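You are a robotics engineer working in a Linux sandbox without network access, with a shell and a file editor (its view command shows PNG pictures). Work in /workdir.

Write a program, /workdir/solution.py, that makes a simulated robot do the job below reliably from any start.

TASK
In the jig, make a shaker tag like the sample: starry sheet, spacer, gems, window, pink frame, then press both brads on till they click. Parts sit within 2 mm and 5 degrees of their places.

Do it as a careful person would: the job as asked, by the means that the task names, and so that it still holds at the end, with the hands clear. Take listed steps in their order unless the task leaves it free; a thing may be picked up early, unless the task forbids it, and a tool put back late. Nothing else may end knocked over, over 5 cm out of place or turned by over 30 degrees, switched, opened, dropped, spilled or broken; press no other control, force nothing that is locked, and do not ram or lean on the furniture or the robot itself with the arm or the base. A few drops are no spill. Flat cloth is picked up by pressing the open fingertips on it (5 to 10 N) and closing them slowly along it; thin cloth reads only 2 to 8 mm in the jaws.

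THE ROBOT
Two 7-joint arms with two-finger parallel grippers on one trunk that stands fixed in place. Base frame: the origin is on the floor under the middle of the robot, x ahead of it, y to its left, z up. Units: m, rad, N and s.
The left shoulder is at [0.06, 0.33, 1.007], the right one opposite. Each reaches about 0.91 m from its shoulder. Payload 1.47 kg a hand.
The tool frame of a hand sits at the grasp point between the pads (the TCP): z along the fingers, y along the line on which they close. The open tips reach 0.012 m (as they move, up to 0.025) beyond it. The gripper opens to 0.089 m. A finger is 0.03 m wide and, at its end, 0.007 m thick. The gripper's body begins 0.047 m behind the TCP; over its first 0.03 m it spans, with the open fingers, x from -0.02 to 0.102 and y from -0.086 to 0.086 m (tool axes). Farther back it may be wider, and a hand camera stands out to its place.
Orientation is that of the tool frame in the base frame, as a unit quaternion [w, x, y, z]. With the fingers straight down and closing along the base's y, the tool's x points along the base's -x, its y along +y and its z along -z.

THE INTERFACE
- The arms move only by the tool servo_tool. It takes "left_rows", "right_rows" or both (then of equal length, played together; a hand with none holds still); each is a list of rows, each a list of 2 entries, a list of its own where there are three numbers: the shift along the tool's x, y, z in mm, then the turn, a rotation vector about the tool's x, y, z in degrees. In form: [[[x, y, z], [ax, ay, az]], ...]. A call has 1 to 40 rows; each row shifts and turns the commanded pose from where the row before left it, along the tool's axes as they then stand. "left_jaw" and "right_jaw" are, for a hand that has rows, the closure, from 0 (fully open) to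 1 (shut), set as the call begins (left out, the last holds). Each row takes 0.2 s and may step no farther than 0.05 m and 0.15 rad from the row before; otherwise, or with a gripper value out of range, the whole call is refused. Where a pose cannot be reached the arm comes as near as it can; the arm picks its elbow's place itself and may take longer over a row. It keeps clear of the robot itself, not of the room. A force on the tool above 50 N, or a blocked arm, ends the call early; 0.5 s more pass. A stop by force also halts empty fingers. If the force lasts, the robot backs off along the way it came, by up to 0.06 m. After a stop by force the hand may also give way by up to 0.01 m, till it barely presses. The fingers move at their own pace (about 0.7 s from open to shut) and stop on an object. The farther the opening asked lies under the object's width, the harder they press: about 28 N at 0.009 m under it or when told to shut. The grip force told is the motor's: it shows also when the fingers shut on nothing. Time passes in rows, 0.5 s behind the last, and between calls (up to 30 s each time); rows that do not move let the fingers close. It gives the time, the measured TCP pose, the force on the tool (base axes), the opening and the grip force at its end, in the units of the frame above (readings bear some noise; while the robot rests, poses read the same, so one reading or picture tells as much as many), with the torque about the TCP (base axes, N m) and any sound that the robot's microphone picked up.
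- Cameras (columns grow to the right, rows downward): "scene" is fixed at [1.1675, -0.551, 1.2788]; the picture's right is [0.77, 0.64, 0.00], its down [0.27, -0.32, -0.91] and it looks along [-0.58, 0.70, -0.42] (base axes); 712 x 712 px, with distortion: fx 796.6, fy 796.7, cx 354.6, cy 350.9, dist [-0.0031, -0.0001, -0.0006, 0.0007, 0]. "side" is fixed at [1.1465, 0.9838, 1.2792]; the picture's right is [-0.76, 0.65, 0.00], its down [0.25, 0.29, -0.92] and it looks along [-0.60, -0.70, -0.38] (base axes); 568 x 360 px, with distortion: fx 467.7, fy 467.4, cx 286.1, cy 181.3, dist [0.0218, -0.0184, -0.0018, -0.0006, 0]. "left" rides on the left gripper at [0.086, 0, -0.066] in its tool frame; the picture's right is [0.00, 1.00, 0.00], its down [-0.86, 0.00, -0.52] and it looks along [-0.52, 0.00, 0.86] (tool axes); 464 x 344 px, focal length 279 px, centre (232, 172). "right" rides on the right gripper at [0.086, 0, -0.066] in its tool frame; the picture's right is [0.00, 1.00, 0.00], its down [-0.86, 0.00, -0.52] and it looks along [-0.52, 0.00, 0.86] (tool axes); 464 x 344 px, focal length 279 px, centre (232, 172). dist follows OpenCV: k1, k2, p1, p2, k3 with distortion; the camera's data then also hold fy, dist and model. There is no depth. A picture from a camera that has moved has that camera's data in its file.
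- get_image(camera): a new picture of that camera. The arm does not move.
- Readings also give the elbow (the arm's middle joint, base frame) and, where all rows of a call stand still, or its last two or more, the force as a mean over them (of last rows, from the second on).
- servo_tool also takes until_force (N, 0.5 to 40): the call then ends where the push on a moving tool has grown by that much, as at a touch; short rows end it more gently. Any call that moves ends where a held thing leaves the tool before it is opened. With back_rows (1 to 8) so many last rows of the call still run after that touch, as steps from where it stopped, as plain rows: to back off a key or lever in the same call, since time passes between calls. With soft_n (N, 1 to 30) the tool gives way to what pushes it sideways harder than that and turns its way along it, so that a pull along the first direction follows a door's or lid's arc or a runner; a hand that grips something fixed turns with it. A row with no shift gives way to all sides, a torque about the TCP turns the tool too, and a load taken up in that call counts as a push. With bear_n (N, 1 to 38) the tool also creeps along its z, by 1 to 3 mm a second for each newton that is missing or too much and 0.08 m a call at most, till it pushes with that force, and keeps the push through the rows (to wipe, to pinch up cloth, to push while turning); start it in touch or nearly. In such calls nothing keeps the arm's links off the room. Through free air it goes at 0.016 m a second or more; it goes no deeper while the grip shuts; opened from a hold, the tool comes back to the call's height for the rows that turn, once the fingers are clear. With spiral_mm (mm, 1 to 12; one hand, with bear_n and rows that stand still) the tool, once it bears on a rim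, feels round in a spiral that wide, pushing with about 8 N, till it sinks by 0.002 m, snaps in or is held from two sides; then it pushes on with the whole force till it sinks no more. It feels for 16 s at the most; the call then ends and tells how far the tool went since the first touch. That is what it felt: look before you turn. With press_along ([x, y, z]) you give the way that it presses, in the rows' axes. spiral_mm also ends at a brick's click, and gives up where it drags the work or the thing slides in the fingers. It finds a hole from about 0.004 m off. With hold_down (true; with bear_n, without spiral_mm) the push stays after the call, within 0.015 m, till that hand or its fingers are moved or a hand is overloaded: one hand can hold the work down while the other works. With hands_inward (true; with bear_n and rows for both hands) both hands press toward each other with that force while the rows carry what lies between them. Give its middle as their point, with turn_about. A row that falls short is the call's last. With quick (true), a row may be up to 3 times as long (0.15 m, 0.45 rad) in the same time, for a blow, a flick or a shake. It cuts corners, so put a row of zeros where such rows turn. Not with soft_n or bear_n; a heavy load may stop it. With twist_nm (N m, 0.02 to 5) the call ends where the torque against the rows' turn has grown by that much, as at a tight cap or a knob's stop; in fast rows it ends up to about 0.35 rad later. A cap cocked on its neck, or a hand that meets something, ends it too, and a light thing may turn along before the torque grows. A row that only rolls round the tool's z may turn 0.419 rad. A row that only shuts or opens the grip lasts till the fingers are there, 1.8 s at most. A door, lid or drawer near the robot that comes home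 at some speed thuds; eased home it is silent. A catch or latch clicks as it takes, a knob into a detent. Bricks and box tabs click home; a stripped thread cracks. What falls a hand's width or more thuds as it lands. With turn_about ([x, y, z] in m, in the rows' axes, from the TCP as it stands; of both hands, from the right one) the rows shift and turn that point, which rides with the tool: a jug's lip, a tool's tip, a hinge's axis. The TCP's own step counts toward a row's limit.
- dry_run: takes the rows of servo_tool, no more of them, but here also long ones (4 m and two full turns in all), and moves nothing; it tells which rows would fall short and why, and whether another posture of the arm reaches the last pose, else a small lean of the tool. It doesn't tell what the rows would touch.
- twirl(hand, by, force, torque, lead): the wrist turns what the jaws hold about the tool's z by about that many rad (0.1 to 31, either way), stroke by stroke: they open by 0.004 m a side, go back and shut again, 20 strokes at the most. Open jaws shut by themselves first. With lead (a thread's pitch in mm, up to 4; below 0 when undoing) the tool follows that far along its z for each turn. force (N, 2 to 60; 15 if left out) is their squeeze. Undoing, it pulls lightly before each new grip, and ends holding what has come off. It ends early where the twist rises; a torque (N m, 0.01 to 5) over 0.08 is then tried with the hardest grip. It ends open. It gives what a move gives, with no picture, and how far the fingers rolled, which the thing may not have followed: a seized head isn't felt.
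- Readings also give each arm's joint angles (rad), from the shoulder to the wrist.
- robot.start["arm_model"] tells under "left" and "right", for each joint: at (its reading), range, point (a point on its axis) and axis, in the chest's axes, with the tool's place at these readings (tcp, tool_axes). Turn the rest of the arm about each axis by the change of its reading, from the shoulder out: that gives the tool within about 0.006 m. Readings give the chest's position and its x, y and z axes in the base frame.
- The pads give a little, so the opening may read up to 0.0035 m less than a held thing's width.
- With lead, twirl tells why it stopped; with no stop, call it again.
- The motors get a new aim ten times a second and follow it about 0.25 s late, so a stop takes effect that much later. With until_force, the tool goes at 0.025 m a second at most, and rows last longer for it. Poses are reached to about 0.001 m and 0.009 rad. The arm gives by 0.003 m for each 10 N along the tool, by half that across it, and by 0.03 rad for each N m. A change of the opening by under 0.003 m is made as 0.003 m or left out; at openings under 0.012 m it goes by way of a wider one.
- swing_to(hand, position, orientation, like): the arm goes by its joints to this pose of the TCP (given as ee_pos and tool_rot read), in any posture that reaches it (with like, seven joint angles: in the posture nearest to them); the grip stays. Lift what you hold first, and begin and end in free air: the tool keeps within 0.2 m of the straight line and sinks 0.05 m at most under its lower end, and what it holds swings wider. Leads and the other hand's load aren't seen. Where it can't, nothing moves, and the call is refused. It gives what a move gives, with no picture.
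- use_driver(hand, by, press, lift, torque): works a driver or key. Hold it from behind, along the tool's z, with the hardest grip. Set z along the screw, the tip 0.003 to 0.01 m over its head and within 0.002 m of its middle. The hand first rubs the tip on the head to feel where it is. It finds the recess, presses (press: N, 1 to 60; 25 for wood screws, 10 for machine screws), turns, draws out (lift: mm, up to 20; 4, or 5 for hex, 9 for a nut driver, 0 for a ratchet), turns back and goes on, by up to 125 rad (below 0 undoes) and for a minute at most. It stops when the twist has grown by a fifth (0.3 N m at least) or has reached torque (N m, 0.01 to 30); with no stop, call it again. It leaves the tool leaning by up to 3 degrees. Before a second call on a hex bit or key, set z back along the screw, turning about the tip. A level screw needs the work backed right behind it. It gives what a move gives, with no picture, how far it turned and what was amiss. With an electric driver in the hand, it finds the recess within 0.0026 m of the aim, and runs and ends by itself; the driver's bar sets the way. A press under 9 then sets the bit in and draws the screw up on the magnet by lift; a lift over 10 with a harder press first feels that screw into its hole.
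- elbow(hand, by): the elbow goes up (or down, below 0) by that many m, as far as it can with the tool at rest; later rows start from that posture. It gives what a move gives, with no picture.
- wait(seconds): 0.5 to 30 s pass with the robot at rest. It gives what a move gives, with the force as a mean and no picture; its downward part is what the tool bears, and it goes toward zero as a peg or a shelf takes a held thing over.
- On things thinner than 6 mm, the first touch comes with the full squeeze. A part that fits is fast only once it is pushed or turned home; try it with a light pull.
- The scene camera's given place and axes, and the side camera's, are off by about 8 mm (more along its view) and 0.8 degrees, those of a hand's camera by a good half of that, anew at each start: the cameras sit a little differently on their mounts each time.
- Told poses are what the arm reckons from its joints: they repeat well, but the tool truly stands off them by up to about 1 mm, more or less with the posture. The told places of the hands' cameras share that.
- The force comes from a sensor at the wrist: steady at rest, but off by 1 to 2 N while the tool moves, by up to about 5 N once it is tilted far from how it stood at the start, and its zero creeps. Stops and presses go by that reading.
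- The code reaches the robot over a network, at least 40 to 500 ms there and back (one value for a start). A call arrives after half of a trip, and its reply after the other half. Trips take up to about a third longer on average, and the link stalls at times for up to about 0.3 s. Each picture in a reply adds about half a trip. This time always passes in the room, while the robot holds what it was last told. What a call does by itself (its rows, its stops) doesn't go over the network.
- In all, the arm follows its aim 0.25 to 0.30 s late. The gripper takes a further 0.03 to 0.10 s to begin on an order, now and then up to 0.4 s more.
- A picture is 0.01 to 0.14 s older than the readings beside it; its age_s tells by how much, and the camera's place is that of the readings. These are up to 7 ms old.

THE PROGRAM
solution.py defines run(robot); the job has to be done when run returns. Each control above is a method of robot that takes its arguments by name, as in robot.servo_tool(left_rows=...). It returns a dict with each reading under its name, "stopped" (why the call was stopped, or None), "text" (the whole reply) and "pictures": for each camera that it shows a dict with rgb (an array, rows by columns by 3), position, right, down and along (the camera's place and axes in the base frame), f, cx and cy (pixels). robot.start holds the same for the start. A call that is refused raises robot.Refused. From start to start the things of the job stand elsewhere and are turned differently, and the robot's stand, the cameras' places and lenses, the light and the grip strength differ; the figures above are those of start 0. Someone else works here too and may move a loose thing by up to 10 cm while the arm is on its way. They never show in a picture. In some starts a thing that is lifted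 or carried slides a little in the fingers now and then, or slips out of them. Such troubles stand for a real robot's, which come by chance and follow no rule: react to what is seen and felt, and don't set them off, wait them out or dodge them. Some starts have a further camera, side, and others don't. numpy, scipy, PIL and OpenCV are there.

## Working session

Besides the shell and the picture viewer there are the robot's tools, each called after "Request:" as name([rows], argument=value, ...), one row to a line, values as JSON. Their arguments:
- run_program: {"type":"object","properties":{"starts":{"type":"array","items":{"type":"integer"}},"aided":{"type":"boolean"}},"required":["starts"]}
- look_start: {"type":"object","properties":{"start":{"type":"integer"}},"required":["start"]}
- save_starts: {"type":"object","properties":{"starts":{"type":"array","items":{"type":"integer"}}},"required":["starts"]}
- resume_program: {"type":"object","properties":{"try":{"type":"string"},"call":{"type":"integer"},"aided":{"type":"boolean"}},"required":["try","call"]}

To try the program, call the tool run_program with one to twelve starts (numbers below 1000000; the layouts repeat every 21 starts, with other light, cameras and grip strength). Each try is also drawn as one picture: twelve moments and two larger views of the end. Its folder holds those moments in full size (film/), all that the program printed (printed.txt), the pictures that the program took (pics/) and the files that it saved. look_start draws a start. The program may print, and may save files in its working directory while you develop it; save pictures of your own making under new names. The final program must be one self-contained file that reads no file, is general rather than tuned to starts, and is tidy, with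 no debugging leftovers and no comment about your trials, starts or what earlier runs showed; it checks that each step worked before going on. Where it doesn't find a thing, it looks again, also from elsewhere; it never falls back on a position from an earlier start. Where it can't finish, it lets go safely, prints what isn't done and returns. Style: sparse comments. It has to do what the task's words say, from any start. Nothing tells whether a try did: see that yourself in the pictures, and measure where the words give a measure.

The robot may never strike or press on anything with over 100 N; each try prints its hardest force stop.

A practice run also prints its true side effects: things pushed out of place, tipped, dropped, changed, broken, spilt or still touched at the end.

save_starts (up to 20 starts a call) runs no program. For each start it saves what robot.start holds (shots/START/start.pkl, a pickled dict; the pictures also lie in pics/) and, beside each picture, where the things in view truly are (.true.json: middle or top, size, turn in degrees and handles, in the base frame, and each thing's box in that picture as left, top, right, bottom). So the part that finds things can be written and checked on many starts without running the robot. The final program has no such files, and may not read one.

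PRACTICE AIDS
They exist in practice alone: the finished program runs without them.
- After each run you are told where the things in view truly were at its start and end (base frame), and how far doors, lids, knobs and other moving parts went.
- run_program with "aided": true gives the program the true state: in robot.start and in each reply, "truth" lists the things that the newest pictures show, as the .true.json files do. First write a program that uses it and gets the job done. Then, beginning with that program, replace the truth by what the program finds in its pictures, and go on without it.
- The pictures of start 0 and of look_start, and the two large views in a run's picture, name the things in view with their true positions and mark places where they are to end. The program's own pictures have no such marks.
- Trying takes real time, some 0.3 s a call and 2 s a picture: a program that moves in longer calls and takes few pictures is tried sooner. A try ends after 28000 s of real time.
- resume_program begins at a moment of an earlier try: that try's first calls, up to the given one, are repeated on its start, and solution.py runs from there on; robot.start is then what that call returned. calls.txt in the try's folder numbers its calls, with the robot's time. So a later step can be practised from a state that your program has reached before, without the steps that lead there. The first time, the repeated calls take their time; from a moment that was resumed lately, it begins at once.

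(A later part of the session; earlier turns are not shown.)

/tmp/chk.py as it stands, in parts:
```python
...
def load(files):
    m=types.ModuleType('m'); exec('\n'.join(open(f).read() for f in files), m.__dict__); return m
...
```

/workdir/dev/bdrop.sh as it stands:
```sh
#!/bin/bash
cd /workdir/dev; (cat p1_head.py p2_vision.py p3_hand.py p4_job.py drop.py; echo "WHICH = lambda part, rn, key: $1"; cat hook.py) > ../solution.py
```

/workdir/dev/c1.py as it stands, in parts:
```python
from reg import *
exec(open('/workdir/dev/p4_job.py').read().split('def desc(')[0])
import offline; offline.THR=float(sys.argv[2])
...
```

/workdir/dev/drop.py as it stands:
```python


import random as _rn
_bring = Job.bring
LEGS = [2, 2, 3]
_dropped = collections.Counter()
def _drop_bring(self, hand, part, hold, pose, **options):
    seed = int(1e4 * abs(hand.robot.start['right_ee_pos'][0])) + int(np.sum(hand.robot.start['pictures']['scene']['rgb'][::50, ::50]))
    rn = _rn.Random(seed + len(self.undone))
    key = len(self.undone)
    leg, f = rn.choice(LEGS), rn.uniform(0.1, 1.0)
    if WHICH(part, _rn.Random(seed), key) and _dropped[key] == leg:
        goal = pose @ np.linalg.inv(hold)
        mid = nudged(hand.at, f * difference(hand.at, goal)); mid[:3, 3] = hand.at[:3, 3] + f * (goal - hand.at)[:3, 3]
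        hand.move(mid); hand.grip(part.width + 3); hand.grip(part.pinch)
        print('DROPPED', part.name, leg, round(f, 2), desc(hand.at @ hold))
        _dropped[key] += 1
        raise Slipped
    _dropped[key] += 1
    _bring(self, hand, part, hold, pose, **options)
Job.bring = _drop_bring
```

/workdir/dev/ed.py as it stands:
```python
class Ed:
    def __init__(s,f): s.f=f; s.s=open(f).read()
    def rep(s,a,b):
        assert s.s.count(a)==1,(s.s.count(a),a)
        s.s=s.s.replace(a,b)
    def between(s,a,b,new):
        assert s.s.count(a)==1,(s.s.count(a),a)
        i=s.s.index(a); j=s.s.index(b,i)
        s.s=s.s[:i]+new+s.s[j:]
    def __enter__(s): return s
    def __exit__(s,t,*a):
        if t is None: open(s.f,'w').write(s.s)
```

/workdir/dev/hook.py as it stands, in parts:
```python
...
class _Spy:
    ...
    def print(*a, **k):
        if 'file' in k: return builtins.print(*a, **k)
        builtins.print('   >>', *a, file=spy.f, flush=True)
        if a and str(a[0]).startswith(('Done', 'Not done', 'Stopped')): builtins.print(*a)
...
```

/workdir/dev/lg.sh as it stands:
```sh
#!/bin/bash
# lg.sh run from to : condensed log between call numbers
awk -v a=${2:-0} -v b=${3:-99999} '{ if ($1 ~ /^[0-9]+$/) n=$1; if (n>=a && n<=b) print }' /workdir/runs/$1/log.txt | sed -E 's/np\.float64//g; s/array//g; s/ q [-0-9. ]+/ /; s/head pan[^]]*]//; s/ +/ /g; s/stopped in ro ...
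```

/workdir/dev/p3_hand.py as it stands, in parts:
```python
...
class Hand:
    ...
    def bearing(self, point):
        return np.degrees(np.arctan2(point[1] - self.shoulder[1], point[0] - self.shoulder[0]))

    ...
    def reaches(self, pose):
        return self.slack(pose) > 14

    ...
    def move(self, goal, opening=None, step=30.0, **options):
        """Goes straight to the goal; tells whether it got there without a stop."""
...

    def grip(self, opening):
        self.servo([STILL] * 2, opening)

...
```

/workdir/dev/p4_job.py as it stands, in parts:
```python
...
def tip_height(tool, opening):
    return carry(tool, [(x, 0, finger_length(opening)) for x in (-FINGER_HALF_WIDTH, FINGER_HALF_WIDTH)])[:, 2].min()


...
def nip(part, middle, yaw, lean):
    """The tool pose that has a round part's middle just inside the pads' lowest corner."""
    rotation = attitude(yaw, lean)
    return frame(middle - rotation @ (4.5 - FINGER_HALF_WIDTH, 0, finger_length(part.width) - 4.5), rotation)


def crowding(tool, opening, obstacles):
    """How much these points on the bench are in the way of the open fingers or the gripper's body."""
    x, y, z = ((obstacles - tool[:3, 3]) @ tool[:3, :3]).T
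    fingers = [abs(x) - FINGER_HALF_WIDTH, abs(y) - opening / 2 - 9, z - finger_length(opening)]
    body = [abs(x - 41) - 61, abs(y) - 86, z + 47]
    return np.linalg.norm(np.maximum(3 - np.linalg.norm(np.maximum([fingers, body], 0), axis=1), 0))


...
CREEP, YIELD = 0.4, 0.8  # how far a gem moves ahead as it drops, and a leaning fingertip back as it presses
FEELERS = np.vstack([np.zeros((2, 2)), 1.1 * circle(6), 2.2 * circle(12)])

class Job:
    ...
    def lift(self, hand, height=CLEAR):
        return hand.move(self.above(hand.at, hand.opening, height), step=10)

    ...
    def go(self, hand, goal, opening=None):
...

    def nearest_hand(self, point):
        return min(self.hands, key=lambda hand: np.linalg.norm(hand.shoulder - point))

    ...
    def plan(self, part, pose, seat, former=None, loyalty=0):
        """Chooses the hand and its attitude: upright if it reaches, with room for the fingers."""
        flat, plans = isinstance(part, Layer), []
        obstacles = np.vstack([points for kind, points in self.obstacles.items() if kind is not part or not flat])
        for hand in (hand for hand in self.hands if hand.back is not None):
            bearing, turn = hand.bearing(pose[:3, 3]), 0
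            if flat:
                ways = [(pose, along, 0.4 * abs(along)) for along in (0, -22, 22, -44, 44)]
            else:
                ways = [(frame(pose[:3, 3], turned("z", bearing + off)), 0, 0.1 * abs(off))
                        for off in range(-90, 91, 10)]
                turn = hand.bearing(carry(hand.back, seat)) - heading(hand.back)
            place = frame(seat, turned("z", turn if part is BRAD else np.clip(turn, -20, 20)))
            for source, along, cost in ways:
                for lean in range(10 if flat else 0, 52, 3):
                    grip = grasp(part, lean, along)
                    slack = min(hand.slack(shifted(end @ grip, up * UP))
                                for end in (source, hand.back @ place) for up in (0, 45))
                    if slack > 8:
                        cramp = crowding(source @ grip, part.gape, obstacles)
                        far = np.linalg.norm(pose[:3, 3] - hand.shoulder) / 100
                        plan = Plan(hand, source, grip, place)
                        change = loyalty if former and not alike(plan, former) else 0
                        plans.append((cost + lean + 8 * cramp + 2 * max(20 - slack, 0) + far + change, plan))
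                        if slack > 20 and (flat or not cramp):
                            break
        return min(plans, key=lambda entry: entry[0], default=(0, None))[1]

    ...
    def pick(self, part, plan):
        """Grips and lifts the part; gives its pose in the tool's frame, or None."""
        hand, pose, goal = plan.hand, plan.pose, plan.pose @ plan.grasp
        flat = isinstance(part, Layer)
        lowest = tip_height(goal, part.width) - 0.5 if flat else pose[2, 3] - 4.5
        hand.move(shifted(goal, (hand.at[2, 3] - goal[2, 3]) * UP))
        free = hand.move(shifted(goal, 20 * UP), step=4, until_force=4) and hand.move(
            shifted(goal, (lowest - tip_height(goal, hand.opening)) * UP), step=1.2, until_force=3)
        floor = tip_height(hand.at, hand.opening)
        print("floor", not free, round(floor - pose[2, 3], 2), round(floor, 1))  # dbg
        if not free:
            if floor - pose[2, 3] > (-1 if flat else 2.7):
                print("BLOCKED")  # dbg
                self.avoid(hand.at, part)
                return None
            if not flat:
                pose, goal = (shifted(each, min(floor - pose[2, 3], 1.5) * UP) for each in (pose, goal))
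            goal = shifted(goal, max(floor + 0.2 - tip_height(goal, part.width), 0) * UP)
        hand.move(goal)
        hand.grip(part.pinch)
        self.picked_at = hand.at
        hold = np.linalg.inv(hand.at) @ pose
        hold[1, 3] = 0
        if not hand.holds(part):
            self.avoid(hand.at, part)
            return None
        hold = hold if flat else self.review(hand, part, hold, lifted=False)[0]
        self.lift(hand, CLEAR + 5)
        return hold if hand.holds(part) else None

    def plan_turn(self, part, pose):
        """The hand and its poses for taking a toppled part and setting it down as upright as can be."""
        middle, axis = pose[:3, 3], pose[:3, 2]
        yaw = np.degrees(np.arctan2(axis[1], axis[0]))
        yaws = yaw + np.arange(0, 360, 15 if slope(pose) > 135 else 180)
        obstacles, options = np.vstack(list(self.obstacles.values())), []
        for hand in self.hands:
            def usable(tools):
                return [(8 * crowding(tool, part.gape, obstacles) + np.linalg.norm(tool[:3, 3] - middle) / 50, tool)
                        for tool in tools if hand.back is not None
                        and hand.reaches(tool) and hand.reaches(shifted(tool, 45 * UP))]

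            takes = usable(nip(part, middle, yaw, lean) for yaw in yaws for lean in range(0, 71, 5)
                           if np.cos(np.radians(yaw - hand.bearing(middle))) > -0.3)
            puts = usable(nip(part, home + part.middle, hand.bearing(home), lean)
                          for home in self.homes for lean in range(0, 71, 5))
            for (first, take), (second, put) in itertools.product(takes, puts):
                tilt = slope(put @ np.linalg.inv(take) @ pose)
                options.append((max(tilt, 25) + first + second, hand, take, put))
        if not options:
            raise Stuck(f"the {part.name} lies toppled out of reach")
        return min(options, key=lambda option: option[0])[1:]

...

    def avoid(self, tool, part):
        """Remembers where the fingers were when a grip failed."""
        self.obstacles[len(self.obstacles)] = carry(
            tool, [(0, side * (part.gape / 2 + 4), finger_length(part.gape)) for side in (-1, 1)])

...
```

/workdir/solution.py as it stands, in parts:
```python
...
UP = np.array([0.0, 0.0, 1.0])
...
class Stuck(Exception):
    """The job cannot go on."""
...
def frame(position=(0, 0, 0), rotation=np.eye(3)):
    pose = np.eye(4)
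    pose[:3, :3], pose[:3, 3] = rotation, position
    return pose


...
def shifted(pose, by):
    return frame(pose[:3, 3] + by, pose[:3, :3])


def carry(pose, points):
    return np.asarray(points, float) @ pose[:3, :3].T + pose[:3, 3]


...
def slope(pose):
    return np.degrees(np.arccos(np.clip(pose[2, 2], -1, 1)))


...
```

```bash
cd /workdir && W=230 dev/lg.sh 034_start52 44 105 | grep -v "IMG\|spot\|wait"
```

```text
44 servo l t553 656.6 61.7 829.6 F [-0.3, -0.1, 0.3] o25.6 g0 {'jaw': 0.71}
 >> LEDGE 122
47 servo l t556 666.2 6.1 828.9 F [-0.3, -0.7, 0.6] o25.6 g0 {'jaw': 0.71}
 >> posture [0.64 0.22] [0.71 0.71 0. ]
 >> TURN right [667.1 7.79 767.25 -45. 90. 0. ] [665.12 5.81 789.56 180. -35. 45. ] [683.65 216.06 785.42 180. -70. 41.21] 54.99999999999998
50 servo l t559 666.2 6.3 891.0 F [0.0, -0.1, 0.1] o25.6 g0 
51 swing l t562 520.2 518.1 981.0 F [-0.1, -0.4, 0.0] o25.6 g0 
52 swing r t565 665.0 4.1 893.3 F [-0.5, -0.1, 0.1] o88.8 g0 
53 servo r t567 663.1 6.9 833.9 F [-0.7, -0.4, 0.3] o25.6 g0 {'jaw': 0.71}
54 servo r t569 663.5 6.1 807.7 F [-0.6, -0.1, 0.6] o25.6 g0 {'until_force': 4}
55 servo r t573 664.2 6.4 794.2 F [-0.5, 0.1, 0.6] o25.6 g0 {'until_force': 3} row 15 : FORCE
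56 servo r t574 664.2 6.4 794.2 F [-0.5, 0.2, 0.4] o25.6 g0 
57 servo r t575 664.2 6.5 794.6 F [-0.3, 0.1, 0.4] o14.8 g23 {'jaw': 0.94}
58 servo r t577 663.5 6.1 834.1 F [-0.4, 0.1, -0.1] o14.8 g22 
59 servo r t579 682.4 215.7 828.3 F [-0.7, 0.2, 0.1] o14.8 g23 
60 servo r t582 682.2 216.6 800.3 F [-0.8, -0.1, 0.8] o14.8 g23 {'until_force': 4} the right forearm leant on something, up to 10 N
61 servo r t583 682.6 216.4 799.6 F [-0.7, 0.0, 0.3] o14.8 g23 {'until_force': 2} the right forearm leant on something, up to 35 N row 5 : FORCE
62 servo r t584 682.0 216.3 801.9 F [-0.7, 0.2, 0.3] o18.8 g0 {'jaw': 0.79}
63 servo r t586 681.9 216.3 801.8 F [-0.6, 0.1, 0.4] o25.6 g0 {'jaw': 0.71}
64 servo r t587 682.0 216.0 826.6 F [-0.5, -0.2, 0.5] o25.6 g0 
65 servo r t589 682.0 215.8 888.1 F [-0.6, -0.1, 0.0] o25.6 g0 
66 swing r t592 519.2 -519.5 980.2 F [-0.7, -0.1, 0.2] o25.6 g0 
67 swing l t594 640.4 235.4 900.7 F [-0.5, -0.4, 0.2] o25.6 g0 
68 servo l t596 640.8 232.1 829.1 F [-0.2, -0.3, 0.4] o25.6 g0 {'jaw': 0.71}
71 servo l t599 654.6 227.1 829.5 F [-0.3, -0.3, 0.3] o25.6 g0 {'jaw': 0.71}
74 servo l t601 708.4 219.3 828.5 F [-0.5, -0.4, 0.2] o25.6 g0 {'jaw': 0.71}
 >> posture [0.47 0.26] [0.64 0.77 0. ]
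 >> TURN left [710.64 221.57 769.8 -50. 90. 0. ] [717.39 229.61 789.68 180. 0. 50. ] [681.6 228.19 786.67 180. -65. -9.29] 24.999999999999975
77 servo l t605 717.2 228.6 829.3 F [-0.5, -0.3, 0.5] o25.6 g0 {'jaw': 0.71}
78 servo l t607 716.7 227.8 807.7 F [0.0, 0.0, 0.4] o25.6 g0 {'until_force': 4}
79 servo l t611 716.6 227.7 790.6 F [0.1, -0.2, 1.1] o25.6 g0 {'until_force': 3}
80 servo l t612 716.6 227.7 790.6 F [0.1, 0.0, 1.4] o25.6 g0 
81 servo l t613 716.5 227.5 790.8 F [-0.2, -1.0, 1.2] o14.8 g24 {'jaw': 0.94}
82 servo l t614 716.8 228.5 829.2 F [0.1, -0.3, -0.1] o14.8 g24 
83 servo l t618 681.1 226.7 829.4 F [0.0, 0.0, 0.4] o14.8 g25 
84 servo l t620 680.6 226.5 798.0 F [-0.3, -0.5, 0.5] o14.8 g24 {'until_force': 4}
85 servo l t623 680.9 226.4 787.9 F [-0.2, -0.3, 1.0] o14.8 g24 {'until_force': 2}
86 servo l t624 680.8 226.4 787.8 F [-0.3, -0.5, 0.5] o18.0 g0 {'jaw': 0.79}
87 servo l t626 680.9 226.4 787.8 F [-0.3, -0.5, 0.3] o26.0 g0 {'jaw': 0.71}
88 servo l t627 680.4 226.1 829.0 F [-0.3, -0.7, 0.3] o26.0 g0 
89 servo l t630 640.4 234.4 829.6 F [-0.4, -0.4, 0.5] o26.0 g0 {'jaw': 0.71}
92 servo l t632 692.8 225.8 828.6 F [-0.3, -1.0, 0.5] o26.0 g0 {'jaw': 0.71}
 >> posture [0.3 0.3] [0. 0. 1.]
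 >> underside -0.4504856 0.33577085
 >> triangulated [694.04 226.6 763.59] 0.0
 >> PUT brad left [694.04 226.6 763.59 0. 0. -9.25] lean 0
95 servo l t635 693.9 225.4 828.8 F [-0.3, -0.3, 0.3] o26.0 g0 
96 servo l t636 693.8 225.3 812.2 F [-0.1, -0.6, 0.3] o26.0 g0 {'until_force': 4}
97 servo l t642 694.0 225.5 787.8 F [-0.3, -0.5, 1.0] o26.0 g0 {'until_force': 3} row 23 : FORCE
 >> floor True 0.02 763.6
98 servo l t642 693.7 224.9 791.3 F [-0.1, -0.2, 0.3] o26.0 g0 
99 servo l t644 693.2 225.4 791.4 F [-0.4, -0.7, 0.6] o14.8 g22 {'jaw': 0.94}
 >> hold change [-0.11 0.08 0. 0. 0. 0. ] 0.41
102 servo l t647 693.5 226.0 835.1 F [-0.5, -0.3, 0.2] o14.8 g22 
 >> hold change [ 0.11 -0.08 -0. 0. 0. -0. ] 0.56
105 servo l t650 698.7 124.6 834.0 F [0.1, -0.6, 0.3] o14.8 g23 
```

```bash
cd /workdir/dev && grep -h "^\(59\|60\|61\|84\|85\) " ../runs/034_start52/log.txt | cut -c1-120; grep -l "leant" ../runs/*/log.txt; python3 - <<'EOF'
import pickle, numpy as np, glob
from scipy.spatial.transform import Rotation as R
np.set_printoptions(precision=0, suppress=True, linewidth=200)
s=pickle.load(open('/workdir/shots/0/start.pkl','rb'))
def fk(side,q):
    m=s['arm_model'][side]; P=np.array(m['point']+[m['tcp']],float); A=np.array(m['axis'],float)
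    for i in range(7):
        r=R.from_rotvec(A[i]*(q[i]-m['at'][i])); P[i+1:]=r.apply(P[i+1:]-P[i])+P[i]
        if i<6: A[i+1:]=r.apply(A[i+1:])
    return 1000*(P+s['chest position'])
import re
for l in open('/workdir/runs/034_start52/log.txt'):
    if l.split()[0] in ('55','61','85'):
        q=[float(x) for x in l.split(' q ')[1].split()[:7]]
        print(l[:40], q); print(fk('left' if l.split()[2]=='l' else 'right', q)[3:].T)
print(s['arm_model']['left']['range'])
EOF
```

```text
59 servo r t579 682.4 215.7 828.3 F [-0.7, 0.2, 0.1] o14.8 g23 q 0.5 1.3 0.4 1.2 0.2 -0.5 -0.5 
60 servo r t582 682.2 216.6 800.3 F [-0.8, -0.1, 0.8] o14.8 g23 q 0.6 1.3 0.4 1.2 0.1 -0.6 -0.5 {'until_force': 4} the r
61 servo r t583 682.6 216.4 799.6 F [-0.7, 0.0, 0.3] o14.8 g23 q 0.6 1.3 0.4 1.2 0.1 -0.6 -0.5 {'until_force': 2} the ri
84 servo l t620 680.6 226.5 798.0 F [-0.3, -0.5, 0.5] o14.8 g24 q 0.7 1.0 -0.7 2.2 -0.1 -1.0 0.6 {'until_force': 4}
85 servo l t623 680.9 226.4 787.9 F [-0.2, -0.3, 1.0] o14.8 g24 q 0.7 1.0 -0.6 2.1 -0.1 -1.0 0.6 {'until_force': 2}
../runs/034_start52/log.txt
55 servo r t573 664.2 6.4 794.2 F [-0.5, [0.2, 0.7, 0.3, 1.8, 0.2, 0.0, -0.6]
[[ 279.  509.  509.  620.  695.]
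 [-270. -117. -117.  -76.  -17.]
 [1199.  981.  981.  948.  832.]]
61 servo r t583 682.6 216.4 799.6 F [-0. [0.6, 1.3, 0.4, 1.2, 0.1, -0.6, -0.5]
[[ 292.  443.  443.  548.  650.]
 [-146.   95.   95.  149.  250.]
 [1039.  833.  833.  868.  823.]]
85 servo l t623 680.9 226.4 787.9 F [-0. [0.7, 1.0, -0.6, 2.1, -0.1, -1.0, 0.6]
[[ 286.  453.  453.  558.  691.]
 [ 179.  285.  285.  222.  194.]
 [1129.  839.  839.  858.  795.]]
[[-3.05433, 3.05433], [-2.02458, 2.05949], [-3.05433, 3.05433], [-0.05236, 3.15905], [-3.05433, 3.05433], [-1.65806, 3.10669], [-3.05433, 3.05433]]
```

View /workdir/runs/034_start52/film.png

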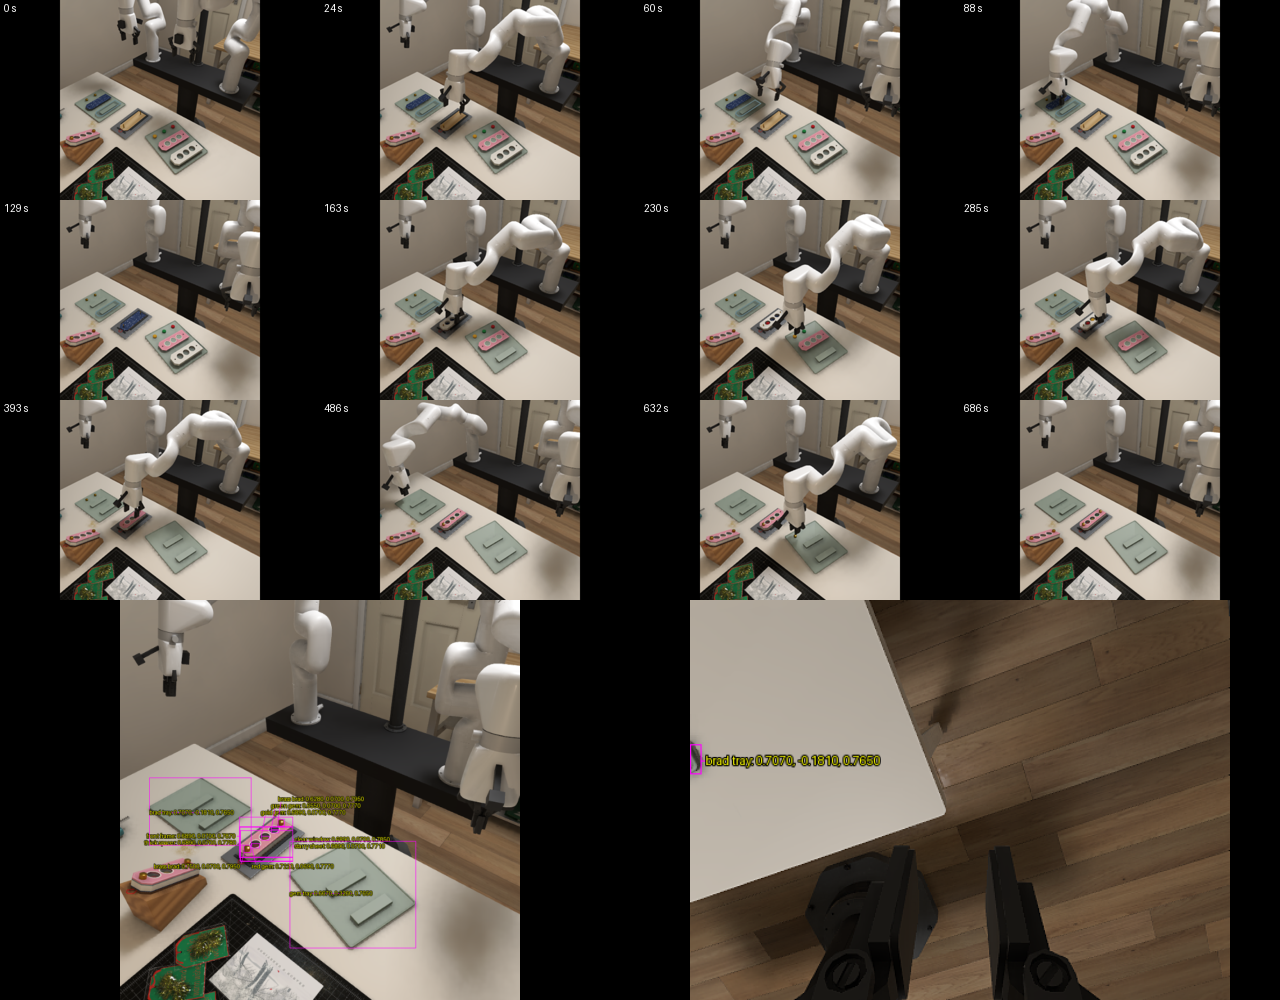

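```bash
cd /workdir/dev && python3 - <<'EOF'
from ed import Ed
with Ed('/workdir/dev/p3_hand.py') as e:
    e.rep('''    def grip(self, opening):''', '''    def descend(self, goal, beyond=0.0):
        """Goes down to the goal and beyond it until something is touched; tells whether the way was free."""
        return (self.move(shifted(goal, 20 * UP), step=4, until_force=4)
                and self.move(shifted(goal, -beyond * UP), step=1.2, until_force=3))

    def grip(self, opening):''')
with Ed('/workdir/dev/p4_job.py') as e:
    e.rep('''        free = hand.move(shifted(goal, 20 * UP), step=4, until_force=4) and hand.move(
            shifted(goal, (lowest - tip_height(goal, hand.opening)) * UP), step=1.2, until_force=3)
''', '''        free = hand.descend(goal, tip_height(goal, hand.opening) - lowest)
''')
    e.between('    def plan_turn(', '    def avoid(', '''    def nips(self, hand, part, spots):
        """The reachable ways to hold a round part at these middles and yaws, each with its cost."""
        obstacles = np.vstack(list(self.obstacles.values()))
        tools = (nip(part, middle, yaw, lean) for middle, yaw in spots for lean in range(0, FLATTEST + 1, 5)
                 if np.cos(np.radians(yaw - hand.bearing(middle))) > -0.3)
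        return [(8 * crowding(tool, part.gape, obstacles) + np.linalg.norm(tool[:3, 3] - hand.shoulder) / 20, tool)
                for tool in tools if hand.reaches(tool) and hand.reaches(shifted(tool, 45 * UP))]

    def turn_over(self, part, pose):
        """Turns a toppled part about the jaws' closing line and lets it settle where a part once stood."""
        middle, options = pose[:3, 3], []
        yaws = np.degrees(np.arctan2(pose[1, 2], pose[0, 2])) + np.arange(0, 360, 15 if slope(pose) > 135 else 180)
        for hand in self.calibrated():
            takes = self.nips(hand, part, [(middle, yaw) for yaw in yaws])
            puts = self.nips(hand, part, [(home + part.middle, hand.bearing(home)) for home in self.homes])
            options += [(first + second + max(slope(put @ np.linalg.inv(take) @ pose), 25), hand, take, put)
                        for (first, take), (second, put) in itertools.product(takes, puts)]
        if not options:
            raise Stuck(f"the {part.name} lies toppled out of reach")
        _, hand, take, put = min(options, key=lambda option: option[0])
        print("TURN", hand.side, round(slope(pose)), "to", round(slope(put @ np.linalg.inv(take) @ pose)), "leans", round(180 - slope(take)), round(180 - slope(put)), middle, pose[:3, 2], put[:3, 3])  # dbg
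        self.go(hand, take, part.gape)
        hand.descend(take)
        hand.grip(part.pinch)
        self.picked_at = hand.at
        if abs(hand.opening - part.width) < 3 and hand.squeeze > 5:
            self.go(hand, put)
            hand.descend(put)
            middle = carry(put @ np.linalg.inv(take), middle)
        else:
            print("NIP FAILED")  # dbg
            self.avoid(hand.at, part)
        self.places[part] = frame(middle - part.middle)
        for opening in (hand.opening + 3.5, part.gape):
            hand.grip(opening)
        self.lift(hand)

''')
    e.rep('''    def nearest_hand(self, point):''', '''    def calibrated(self):
        return [hand for hand in self.hands if hand.back is not None]

    def nearest_hand(self, point):''')
    e.s = e.s.replace("for hand in (hand for hand in self.hands if hand.back is not None):", "for hand in self.calibrated():")
    e.rep('''FEELERS =''', '''FLATTEST = 60  # the lean beyond which the wrist would touch the bench
FEELERS =''')
EOF
sed -i 's/^LEGS = .*/LEGS = [0]/' drop.py && ./bdrop.sh "isinstance(part, Round) and rn.random() < 2" && sed -n '/key = /p' drop.py && python3 -m py_compile ../solution.py; rm -rf ../__pycache__
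```

```text
    key = len(self.undone)
```

Request:
run_program(starts=[34,35,36,37])

```text
start 34: the program ran to its end; ended at 642 s after 350 calls; force stops 0; side effects: none; picture: runs/035_start34/film.png
truly, at the start (base frame, m): starry sheet middle [0.678, -0.257, 0.773], turned -96.0 degrees; thick spacer middle [0.665, 0.313, 0.778], turned -73.0 degrees; clear window middle [0.688, -0.168, 0.773], turned -96.0 degrees; front frame middle [0.692, 0.227, 0.773], turned -73.0 degrees; red gem middle [0.661, 0.141, 0.768], turned -73.0 degrees; gold gem middle [0.766, 0.173, 0.768], turned -73.0 degrees; green gem middle [0.713, 0.157, 0.768], turned -73.0 degrees; brass brad middle [0.64, -0.327, 0.769], turned -96.0 degrees; brass brad middle [0.7, -0.333, 0.769], turned -96.0 degrees; tag back middle [0.701, 0.02, 0.78], turned -90.0 degrees; tag jig middle [0.695, 0.02, 0.764], turned -90.0 degrees; gem tray middle [0.687, 0.241, 0.765], turned -73.0 degrees; brad tray middle [0.68, -0.242, 0.765], turned -96.0 degrees
truly, at the end (base frame, m): starry sheet middle [0.691, 0.019, 0.771], turned -90.0 degrees; thick spacer middle [0.691, 0.019, 0.778], turned -90.0 degrees; clear window middle [0.688, -0.168, 0.773], turned -96.0 degrees; front frame middle [0.694, 0.226, 0.773], turned -73.0 degrees; red gem middle [0.678, 0.134, 0.768], turned -45.0 degrees; gold gem middle [0.768, 0.173, 0.768], turned -73.0 degrees; green gem middle [0.716, 0.156, 0.768], turned -73.0 degrees; brass brad middle [0.64, -0.327, 0.769], turned -96.0 degrees; brass brad middle [0.7, -0.333, 0.769], turned -96.0 degrees; gem tray middle [0.689, 0.241, 0.765], turned -73.0 degrees; brad tray middle [0.68, -0.242, 0.765], turned -96.0 degrees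; paper sheet middle [0.881, 0.555, 0.761], its own corners [[0.86, 0.682, 0.759], [0.757, 0.588, 0.759], [0.902, 0.428, 0.762], [1.005, 0.522, 0.762]], 100% lying open; paper sheet middle [0.884, 0.56, 0.761], its own corners [[0.86, 0.686, 0.759], [0.759, 0.59, 0.759], [0.907, 0.433, 0.762], [1.009, 0.529, 0.762]], 100% lying open
truly, parts that move: cover of the winter card turns from 0 (shut) to 170 (open) degrees: -0 at the start, -0 to -0 on the way, -0 at the end; press cover plate turns from 0 (shut) to 108 (open) degrees: 0 at the start, 0 to 0 on the way, 0 at the end; press bed slides from 0 (shut) to 250 (open) mm: 0 at the start, 0 to 0 on the way, 0 at the end
Stopped: the red gem could not be put in its place.
Not done: red gem, gold gem, green gem, window, pink frame, brad, brad, centring of the gems.

start 35: the program ran to its end; ended at 777 s after 528 calls; force stops 0; side effects: none; picture: runs/035_start35/film.png
truly, at the start (base frame, m): starry sheet middle [0.632, -0.278, 0.773], turned -62.0 degrees; thick spacer middle [0.577, 0.268, 0.778], turned -56.0 degrees; clear window middle [0.589, -0.199, 0.773], turned -62.0 degrees; front frame middle [0.628, 0.194, 0.773], turned -56.0 degrees; red gem middle [0.623, 0.103, 0.768], turned -56.0 degrees; gold gem middle [0.714, 0.165, 0.768], turned -56.0 degrees; green gem middle [0.669, 0.134, 0.768], turned -56.0 degrees; brass brad middle [0.641, -0.356, 0.769], turned -62.0 degrees; brass brad middle [0.693, -0.328, 0.769], turned -62.0 degrees; brad tray middle [0.625, -0.265, 0.765], turned -62.0 degrees
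truly, at the end (base frame, m): starry sheet middle [0.64, -0.03, 0.771], turned -90.0 degrees; thick spacer middle [0.64, -0.03, 0.778], turned -90.0 degrees; clear window middle [0.589, -0.199, 0.773], turned -62.0 degrees; front frame middle [0.627, 0.195, 0.773], turned -56.0 degrees; red gem middle [0.675, -0.031, 0.777], turned -15.0 degrees; gold gem middle [0.64, -0.03, 0.777], turned -33.0 degrees; green gem middle [0.652, 0.136, 0.768], turned -29.0 degrees; brass brad middle [0.641, -0.356, 0.769], turned -62.0 degrees; brass brad middle [0.693, -0.328, 0.769], turned -62.0 degrees; brad tray middle [0.625, -0.265, 0.765], turned -62.0 degrees; paper sheet middle [0.831, 0.505, 0.761], its own corners [[0.81, 0.632, 0.759], [0.707, 0.538, 0.759], [0.852, 0.378, 0.762], [0.955, 0.472, 0.762]], 100% lying open; paper sheet middle [0.834, 0.51, 0.761], its own corners [[0.81, 0.636, 0.759], [0.709, 0.54, 0.759], [0.857, 0.383, 0.762], [0.959, 0.479, 0.762]], 100% lying open; gem tray middle [0.619, 0.207, 0.765], turned -56.0 degrees
truly, parts that move: cover of the winter card turns from 0 (shut) to 170 (open) degrees: -0 at the start, -0 to -0 on the way, -0 at the end; press crank turns from 0 (shut) to 1800 (open) degrees: 0 at the start, 0 to 0 on the way, 0 at the end; press cover plate turns from 0 (shut) to 108 (open) degrees: 0 at the start, 0 to 0 on the way, 0 at the end; press bed slides from 0 (shut) to 250 (open) mm: 0 at the start, 0 to 0 on the way, 0 at the end
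Stopped: the green gem could not be put in its place.
Not done: green gem, window, pink frame, brad, brad, centring of the gems.

start 36: the program ran to its end; ended at 767 s after 439 calls; force stops 0; side effects: none; picture: runs/035_start36/film.png
truly, at the start (base frame, m): starry sheet middle [0.676, -0.116, 0.773], turned -97.0 degrees; thick spacer middle [0.661, 0.427, 0.778], turned -89.0 degrees; clear window middle [0.688, -0.026, 0.773], turned -97.0 degrees; front frame middle [0.663, 0.337, 0.773], turned -89.0 degrees; red gem middle [0.609, 0.262, 0.768], turned -89.0 degrees; gold gem middle [0.719, 0.265, 0.768], turned -89.0 degrees; green gem middle [0.664, 0.264, 0.768], turned -89.0 degrees; brass brad middle [0.637, -0.184, 0.769], turned -97.0 degrees; brass brad middle [0.697, -0.192, 0.769], turned -97.0 degrees; brad tray middle [0.678, -0.101, 0.765], turned -97.0 degrees; tag back middle [0.701, 0.12, 0.78], turned -90.0 degrees
truly, at the end (base frame, m): starry sheet middle [0.69, 0.121, 0.771], turned -90.0 degrees; thick spacer middle [0.691, 0.121, 0.778], turned -90.0 degrees; clear window middle [0.688, -0.026, 0.773], turned -97.0 degrees; front frame middle [0.663, 0.337, 0.773], turned -89.0 degrees; red gem middle [0.725, 0.12, 0.777], turned -15.0 degrees; gold gem middle [0.692, 0.119, 0.777], turned 14.0 degrees; green gem middle [0.674, 0.271, 0.773], turned -179.0 degrees; brass brad middle [0.637, -0.184, 0.769], turned -97.0 degrees; brass brad middle [0.697, -0.192, 0.769], turned -97.0 degrees; gem tray middle [0.663, 0.352, 0.765], turned -89.0 degrees; paper sheet middle [0.881, 0.655, 0.761], its own corners [[0.86, 0.782, 0.759], [0.757, 0.688, 0.759], [0.902, 0.528, 0.762], [1.005, 0.622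, 0.762]], 100% lying open; paper sheet middle [0.884, 0.66, 0.761], its own corners [[0.86, 0.786, 0.759], [0.759, 0.69, 0.759], [0.907, 0.533, 0.762], [1.009, 0.629, 0.762]], 100% lying open
truly, parts that move: press cover plate turns from 0 (shut) to 108 (open) degrees: 0 at the start, 0 to 0 on the way, 0 at the end; press bed slides from 0 (shut) to 250 (open) mm: 0 at the start, 0 to 0 on the way, 0 at the end; cover of the winter card turns from 0 (shut) to 170 (open) degrees: -0 at the start, -0 to -0 on the way, -0 at the end
Stopped: the green gem was not found within reach.
Not done: green gem, window, pink frame, brad, brad, centring of the gems.

start 37: the program ran to its end; ended at 920 s after 581 calls; force stops 0; side effects: none; picture: runs/035_start37/film.png
truly, at the start (base frame, m): starry sheet middle [0.651, -0.091, 0.773], turned -103.0 degrees; thick spacer middle [0.722, 0.474, 0.778], turned -101.0 degrees; clear window middle [0.672, -0.004, 0.773], turned -103.0 degrees; front frame middle [0.705, 0.386, 0.773], turned -101.0 degrees; red gem middle [0.637, 0.324, 0.768], turned -101.0 degrees; gold gem middle [0.746, 0.304, 0.768], turned -101.0 degrees; green gem middle [0.691, 0.314, 0.768], turned -101.0 degrees; brass brad middle [0.606, -0.155, 0.769], turned -103.0 degrees; brass brad middle [0.664, -0.169, 0.769], turned -103.0 degrees; brad tray middle [0.655, -0.077, 0.765], turned -103.0 degrees; tag back middle [0.701, 0.17, 0.78], turned -90.0 degrees; tag jig middle [0.695, 0.17, 0.764], turned -90.0 degrees
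truly, at the end (base frame, m): starry sheet middle [0.689, 0.17, 0.771], turned -90.0 degrees; thick spacer middle [0.689, 0.17, 0.778], turned -90.0 degrees; clear window middle [0.689, 0.17, 0.785], turned -90.0 degrees; front frame middle [0.689, 0.17, 0.787], turned -90.0 degrees; red gem middle [0.723, 0.171, 0.777], turned -31.0 degrees; gold gem middle [0.688, 0.17, 0.777], turned -41.0 degrees; green gem middle [0.655, 0.17, 0.777], turned -114.0 degrees; brass brad middle [0.75, 0.17, 0.795], turned 19.0 degrees; brass brad middle [0.628, 0.17, 0.795], turned -30.0 degrees; gem tray middle [0.708, 0.4, 0.765], turned -101.0 degrees; tag back middle [0.7, 0.17, 0.78], turned -90.0 degrees; tag jig middle [0.695, 0.17, 0.764], turned -90.0 degrees
truly, parts that move: press cover plate turns from 0 (shut) to 108 (open) degrees: 0 at the start, 0 to 0 on the way, 0 at the end; press bed slides from 0 (shut) to 250 (open) mm: 0 at the start, 0 to 0 on the way, 0 at the end; cover of the winter card turns from 0 (shut) to 170 (open) degrees: -0 at the start, -0 to -0 on the way, -0 at the end
Done: the tag is assembled and both brads clicked.
```

```bash
cd /workdir && cat > dev/tl.sh <<'EOF'
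#!/bin/bash
for d in /workdir/runs/$1*; do echo "== $d"; awk '{ if ($1 ~ /^[0-9]+$/) n=$1; if ($0 ~ /DROPPED|TURN|NIP F|PICK F|leant|Stopped|Done|posture|underside|passed its/) {$1=""; printf "%s%s\n", n, $0} }' $d/log.txt | sed -E 's/ +/ /g; s/\[ /[/g; s/([0-9]\.[0-9]{2})[0-9]+/\1/g' | cut -c1-${W:-95} | awk '/posture/{p=$3" "$4; next} /underside/{p=p" u"$3" "$4; next} {print $0, (/TURN/? "<" p ">" : ""); p=""}'; done
EOF
chmod +x dev/tl.sh; W=88 dev/tl.sh 035
```

```text
== /workdir/runs/035_start34
134 DROPPED red gem 0 0.37 [675.16 116.1 809.25 -0.02 -0.24 -18.3 ] 
145 TURN left 180 to 120 leans 60 0 [686.11 166.19 769.96] [0. 0. -1.] [670.27 136.52 78 <[0.24 0.24] u0.02 0.02>
165 TURN left 180 to 120 leans 0 60 [646.72 144.85 769.09] [0. 0. -1.] [648.85 143.31 78 <[0.18 0.18] u0.03 0.02>
188 TURN left 180 to 120 leans 0 60 [676.71 134.54 770.31] [0. 0. -1.] [648.85 143.31 78 <[0.19 0.19] u0.03 0.02>
211 TURN left 180 to 120 leans 0 60 [675.04 135.39 770.22] [0. 0. -1.] [648.85 143.31 78 <[0.18 0.18] u0.05 0.02>
231 TURN left 180 to 120 leans 0 60 [674.57 135.77 769.49] [0. 0. -1.] [648.85 143.31 78 <[0.23 0.23] u0.02 0.02>
248 TURN left 180 to 120 leans 0 60 [672.08 138.29 769.47] [0. 0. -1.] [648.85 143.31 78 <[0.54 0.54] u0.03 0.03>
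271 TURN left 180 to 120 leans 0 60 [674.47 136.41 769.31] [0. 0. -1.] [648.85 143.31 78 <[0.2 0.2] u0.04 0.02>
294 TURN left 180 to 120 leans 0 60 [673.29 136.05 769.93] [0. 0. -1.] [648.85 143.31 78 <[0.2 0.2] u0.07 0.02>
314 TURN left 180 to 120 leans 0 60 [675.29 135.35 769.31] [0. 0. -1.] [648.85 143.31 78 <[0.23 0.23] u0.01 0.02>
337 TURN left 180 to 120 leans 0 60 [676.37 138.29 771.43] [0. 0. -1.] [648.85 143.31 78 <[0.18 0.18] u0.03 0.02>
348 Stopped: the red gem could not be put in its place. 
== /workdir/runs/035_start35
161 DROPPED red gem 0 0.67 [638.91 53.99 809.15 -0.16 0.09 -20.95] 
247 DROPPED gold gem 0 0.95 [648.52 37.75 808.9 -0.22 -0.14 -19.89] 
315 DROPPED green gem 0 0.47 [656.62 85.05 809.02 -0. -0. -19.19] 
323 TURN left 180 to 120 leans 0 60 [658.02 77.61 763.28] [0. 0. -1.] [610.88 107.48 788 <[0.4 0.4] u-0.02 0.02>
340 TURN left 180 to 120 leans 60 0 [632.17 97.49 770.68] [0. 0. -1.] [678.06 130.18 790 <[0.2 0.2] u-0.00 0.02>
363 TURN left 180 to 120 leans 0 60 [656.2 135.58 771.62] [0. 0. -1.] [610.88 107.48 788 <[0.28 0.28] u-0.02 0.02>
386 TURN left 180 to 120 leans 60 0 [636.56 96. 771.25] [0. 0. -1.] [678.06 130.18 790.6 <[0.32 0.32] u-0.00 0.02>
406 TURN left 180 to 120 leans 0 60 [656.67 137.94 771.63] [0. 0. -1.] [610.88 107.48 78 <[0.29 0.29] u-0.01 0.02>
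429 TURN left 180 to 120 leans 60 0 [634.06 93.48 770.95] [0. 0. -1.] [678.06 130.18 790 <[0.28 0.28] u-0.00 0.02>
449 TURN left 180 to 120 leans 0 60 [655.41 137.86 772.83] [0. 0. -1.] [610.88 107.48 78 <[0.3 0.3] u0.00 0.02>
472 TURN left 180 to 120 leans 60 0 [634.32 95.87 770.26] [0. 0. -1.] [678.06 130.18 790 <[0.33 0.33] u-0.00 0.02>
492 TURN left 180 to 120 leans 0 60 [652.58 142.09 770.74] [0. 0. -1.] [610.88 107.48 78 <[0.27 0.27] u0.00 0.02>
515 TURN left 180 to 120 leans 60 0 [635.78 96.64 771.54] [0. 0. -1.] [678.06 130.18 790 <[0.33 0.33] u-0.02 0.02>
526 Stopped: the green gem could not be put in its place. 
== /workdir/runs/035_start36
137 DROPPED red gem 0 0.52 [651.14 218.93 806.91 0.38 -0.31 -12.69] 
151 PICK FAILED 
215 DROPPED gold gem 0 0.52 [704.56 219.65 807.8 -0.11 -0.14 -12.39] 
223 TURN left 180 to 125 leans 55 0 [715.35 219.53 767.32] [0. 0. -1.] [618.49 260.87 79 <[0.45 0.45] u0.02 0.03>
309 DROPPED green gem 0 0.33 [673.92 234.91 807.08 -0.11 -0.12 -10.92] 
437 Stopped: the green gem was not found within reach. 
== /workdir/runs/035_start37
128 DROPPED red gem 0 0.36 [654.71 288.38 807.32 -0.02 0.13 -5.44] 
214 DROPPED gold gem 0 0.96 [691.08 231.65 807.8 -0.11 -0. -13.9 ] 
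290 DROPPED green gem 0 0.84 [691.39 245.2 807.49 0.08 -0.06 0.16] 
439 DROPPED brad 0 0.37 [627.58 -54.15 808.19 -0.06 0.04 -31.62] 
450 TURN right 90 to 30 leans 0 60 [599.16 -49.14 769.81] [0.42 0.91 0. ] [593.2 -160.19 <[0.5 0.24]>
528 DROPPED brad 0 0.29 [671.14 -92.18 809.47 0.1 0.18 22.52] 
581 Done: the tag is assembled and both brads clicked. 
```

```bash
cd /workdir; ls; ls dev; cat dev/build.sh; wc -l dev/p*.py solution.py
```

```text
dev
pics
runs
shots
solution.py
start0
view
b1.py
b2.py
b3.py
b4.py
b5.py
b6.py
b7.py
b8.py
base.py
bdrop.sh
build.sh
c1.py
colstat.py
drop.py
e1.py
ed.py
exp.py
final_029.py
g1.py
g2.py
g3.py
g4.py
hook.py
layouts.py
lg.sh
meas.pkl
measure.py
n1.py
offline.py
old_p2.txt
old_p4.txt
p1_head.py
p2_vision.bak
p2_vision.bak2
p2_vision.bak3
p2_vision.py
p3_hand.py
p4_job.bak
p4_job.bak2
p4_job.bak3
p4_job.py
pg.py
pr.py
r1.py
reg.py
res.py
s52.py
summ.py
t1.py
t10.py
t11.py
t12.py
t13.py
t2.py
t3.py
t4.py
t5.py
t6.py
t7.py
t8.py
t9.py
tl.sh
util.py
#!/bin/bash
cd /workdir
if [ "$1" = final ]; then cat dev/p1_head.py dev/p2_vision.py dev/p3_hand.py dev/p4_job.py | grep -v '# dbg$' > solution.py
else cat dev/p1_head.py dev/p2_vision.py dev/p3_hand.py dev/p4_job.py dev/hook.py > solution.py; fi
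python -m py_compile solution.py; rm -rf __pycache__
    85 dev/p1_head.py
   455 dev/p2_vision.py
   103 dev/p3_hand.py
   635 dev/p4_job.py
     8 dev/pg.py
    11 dev/pr.py
  1341 solution.py
  2638 total
```

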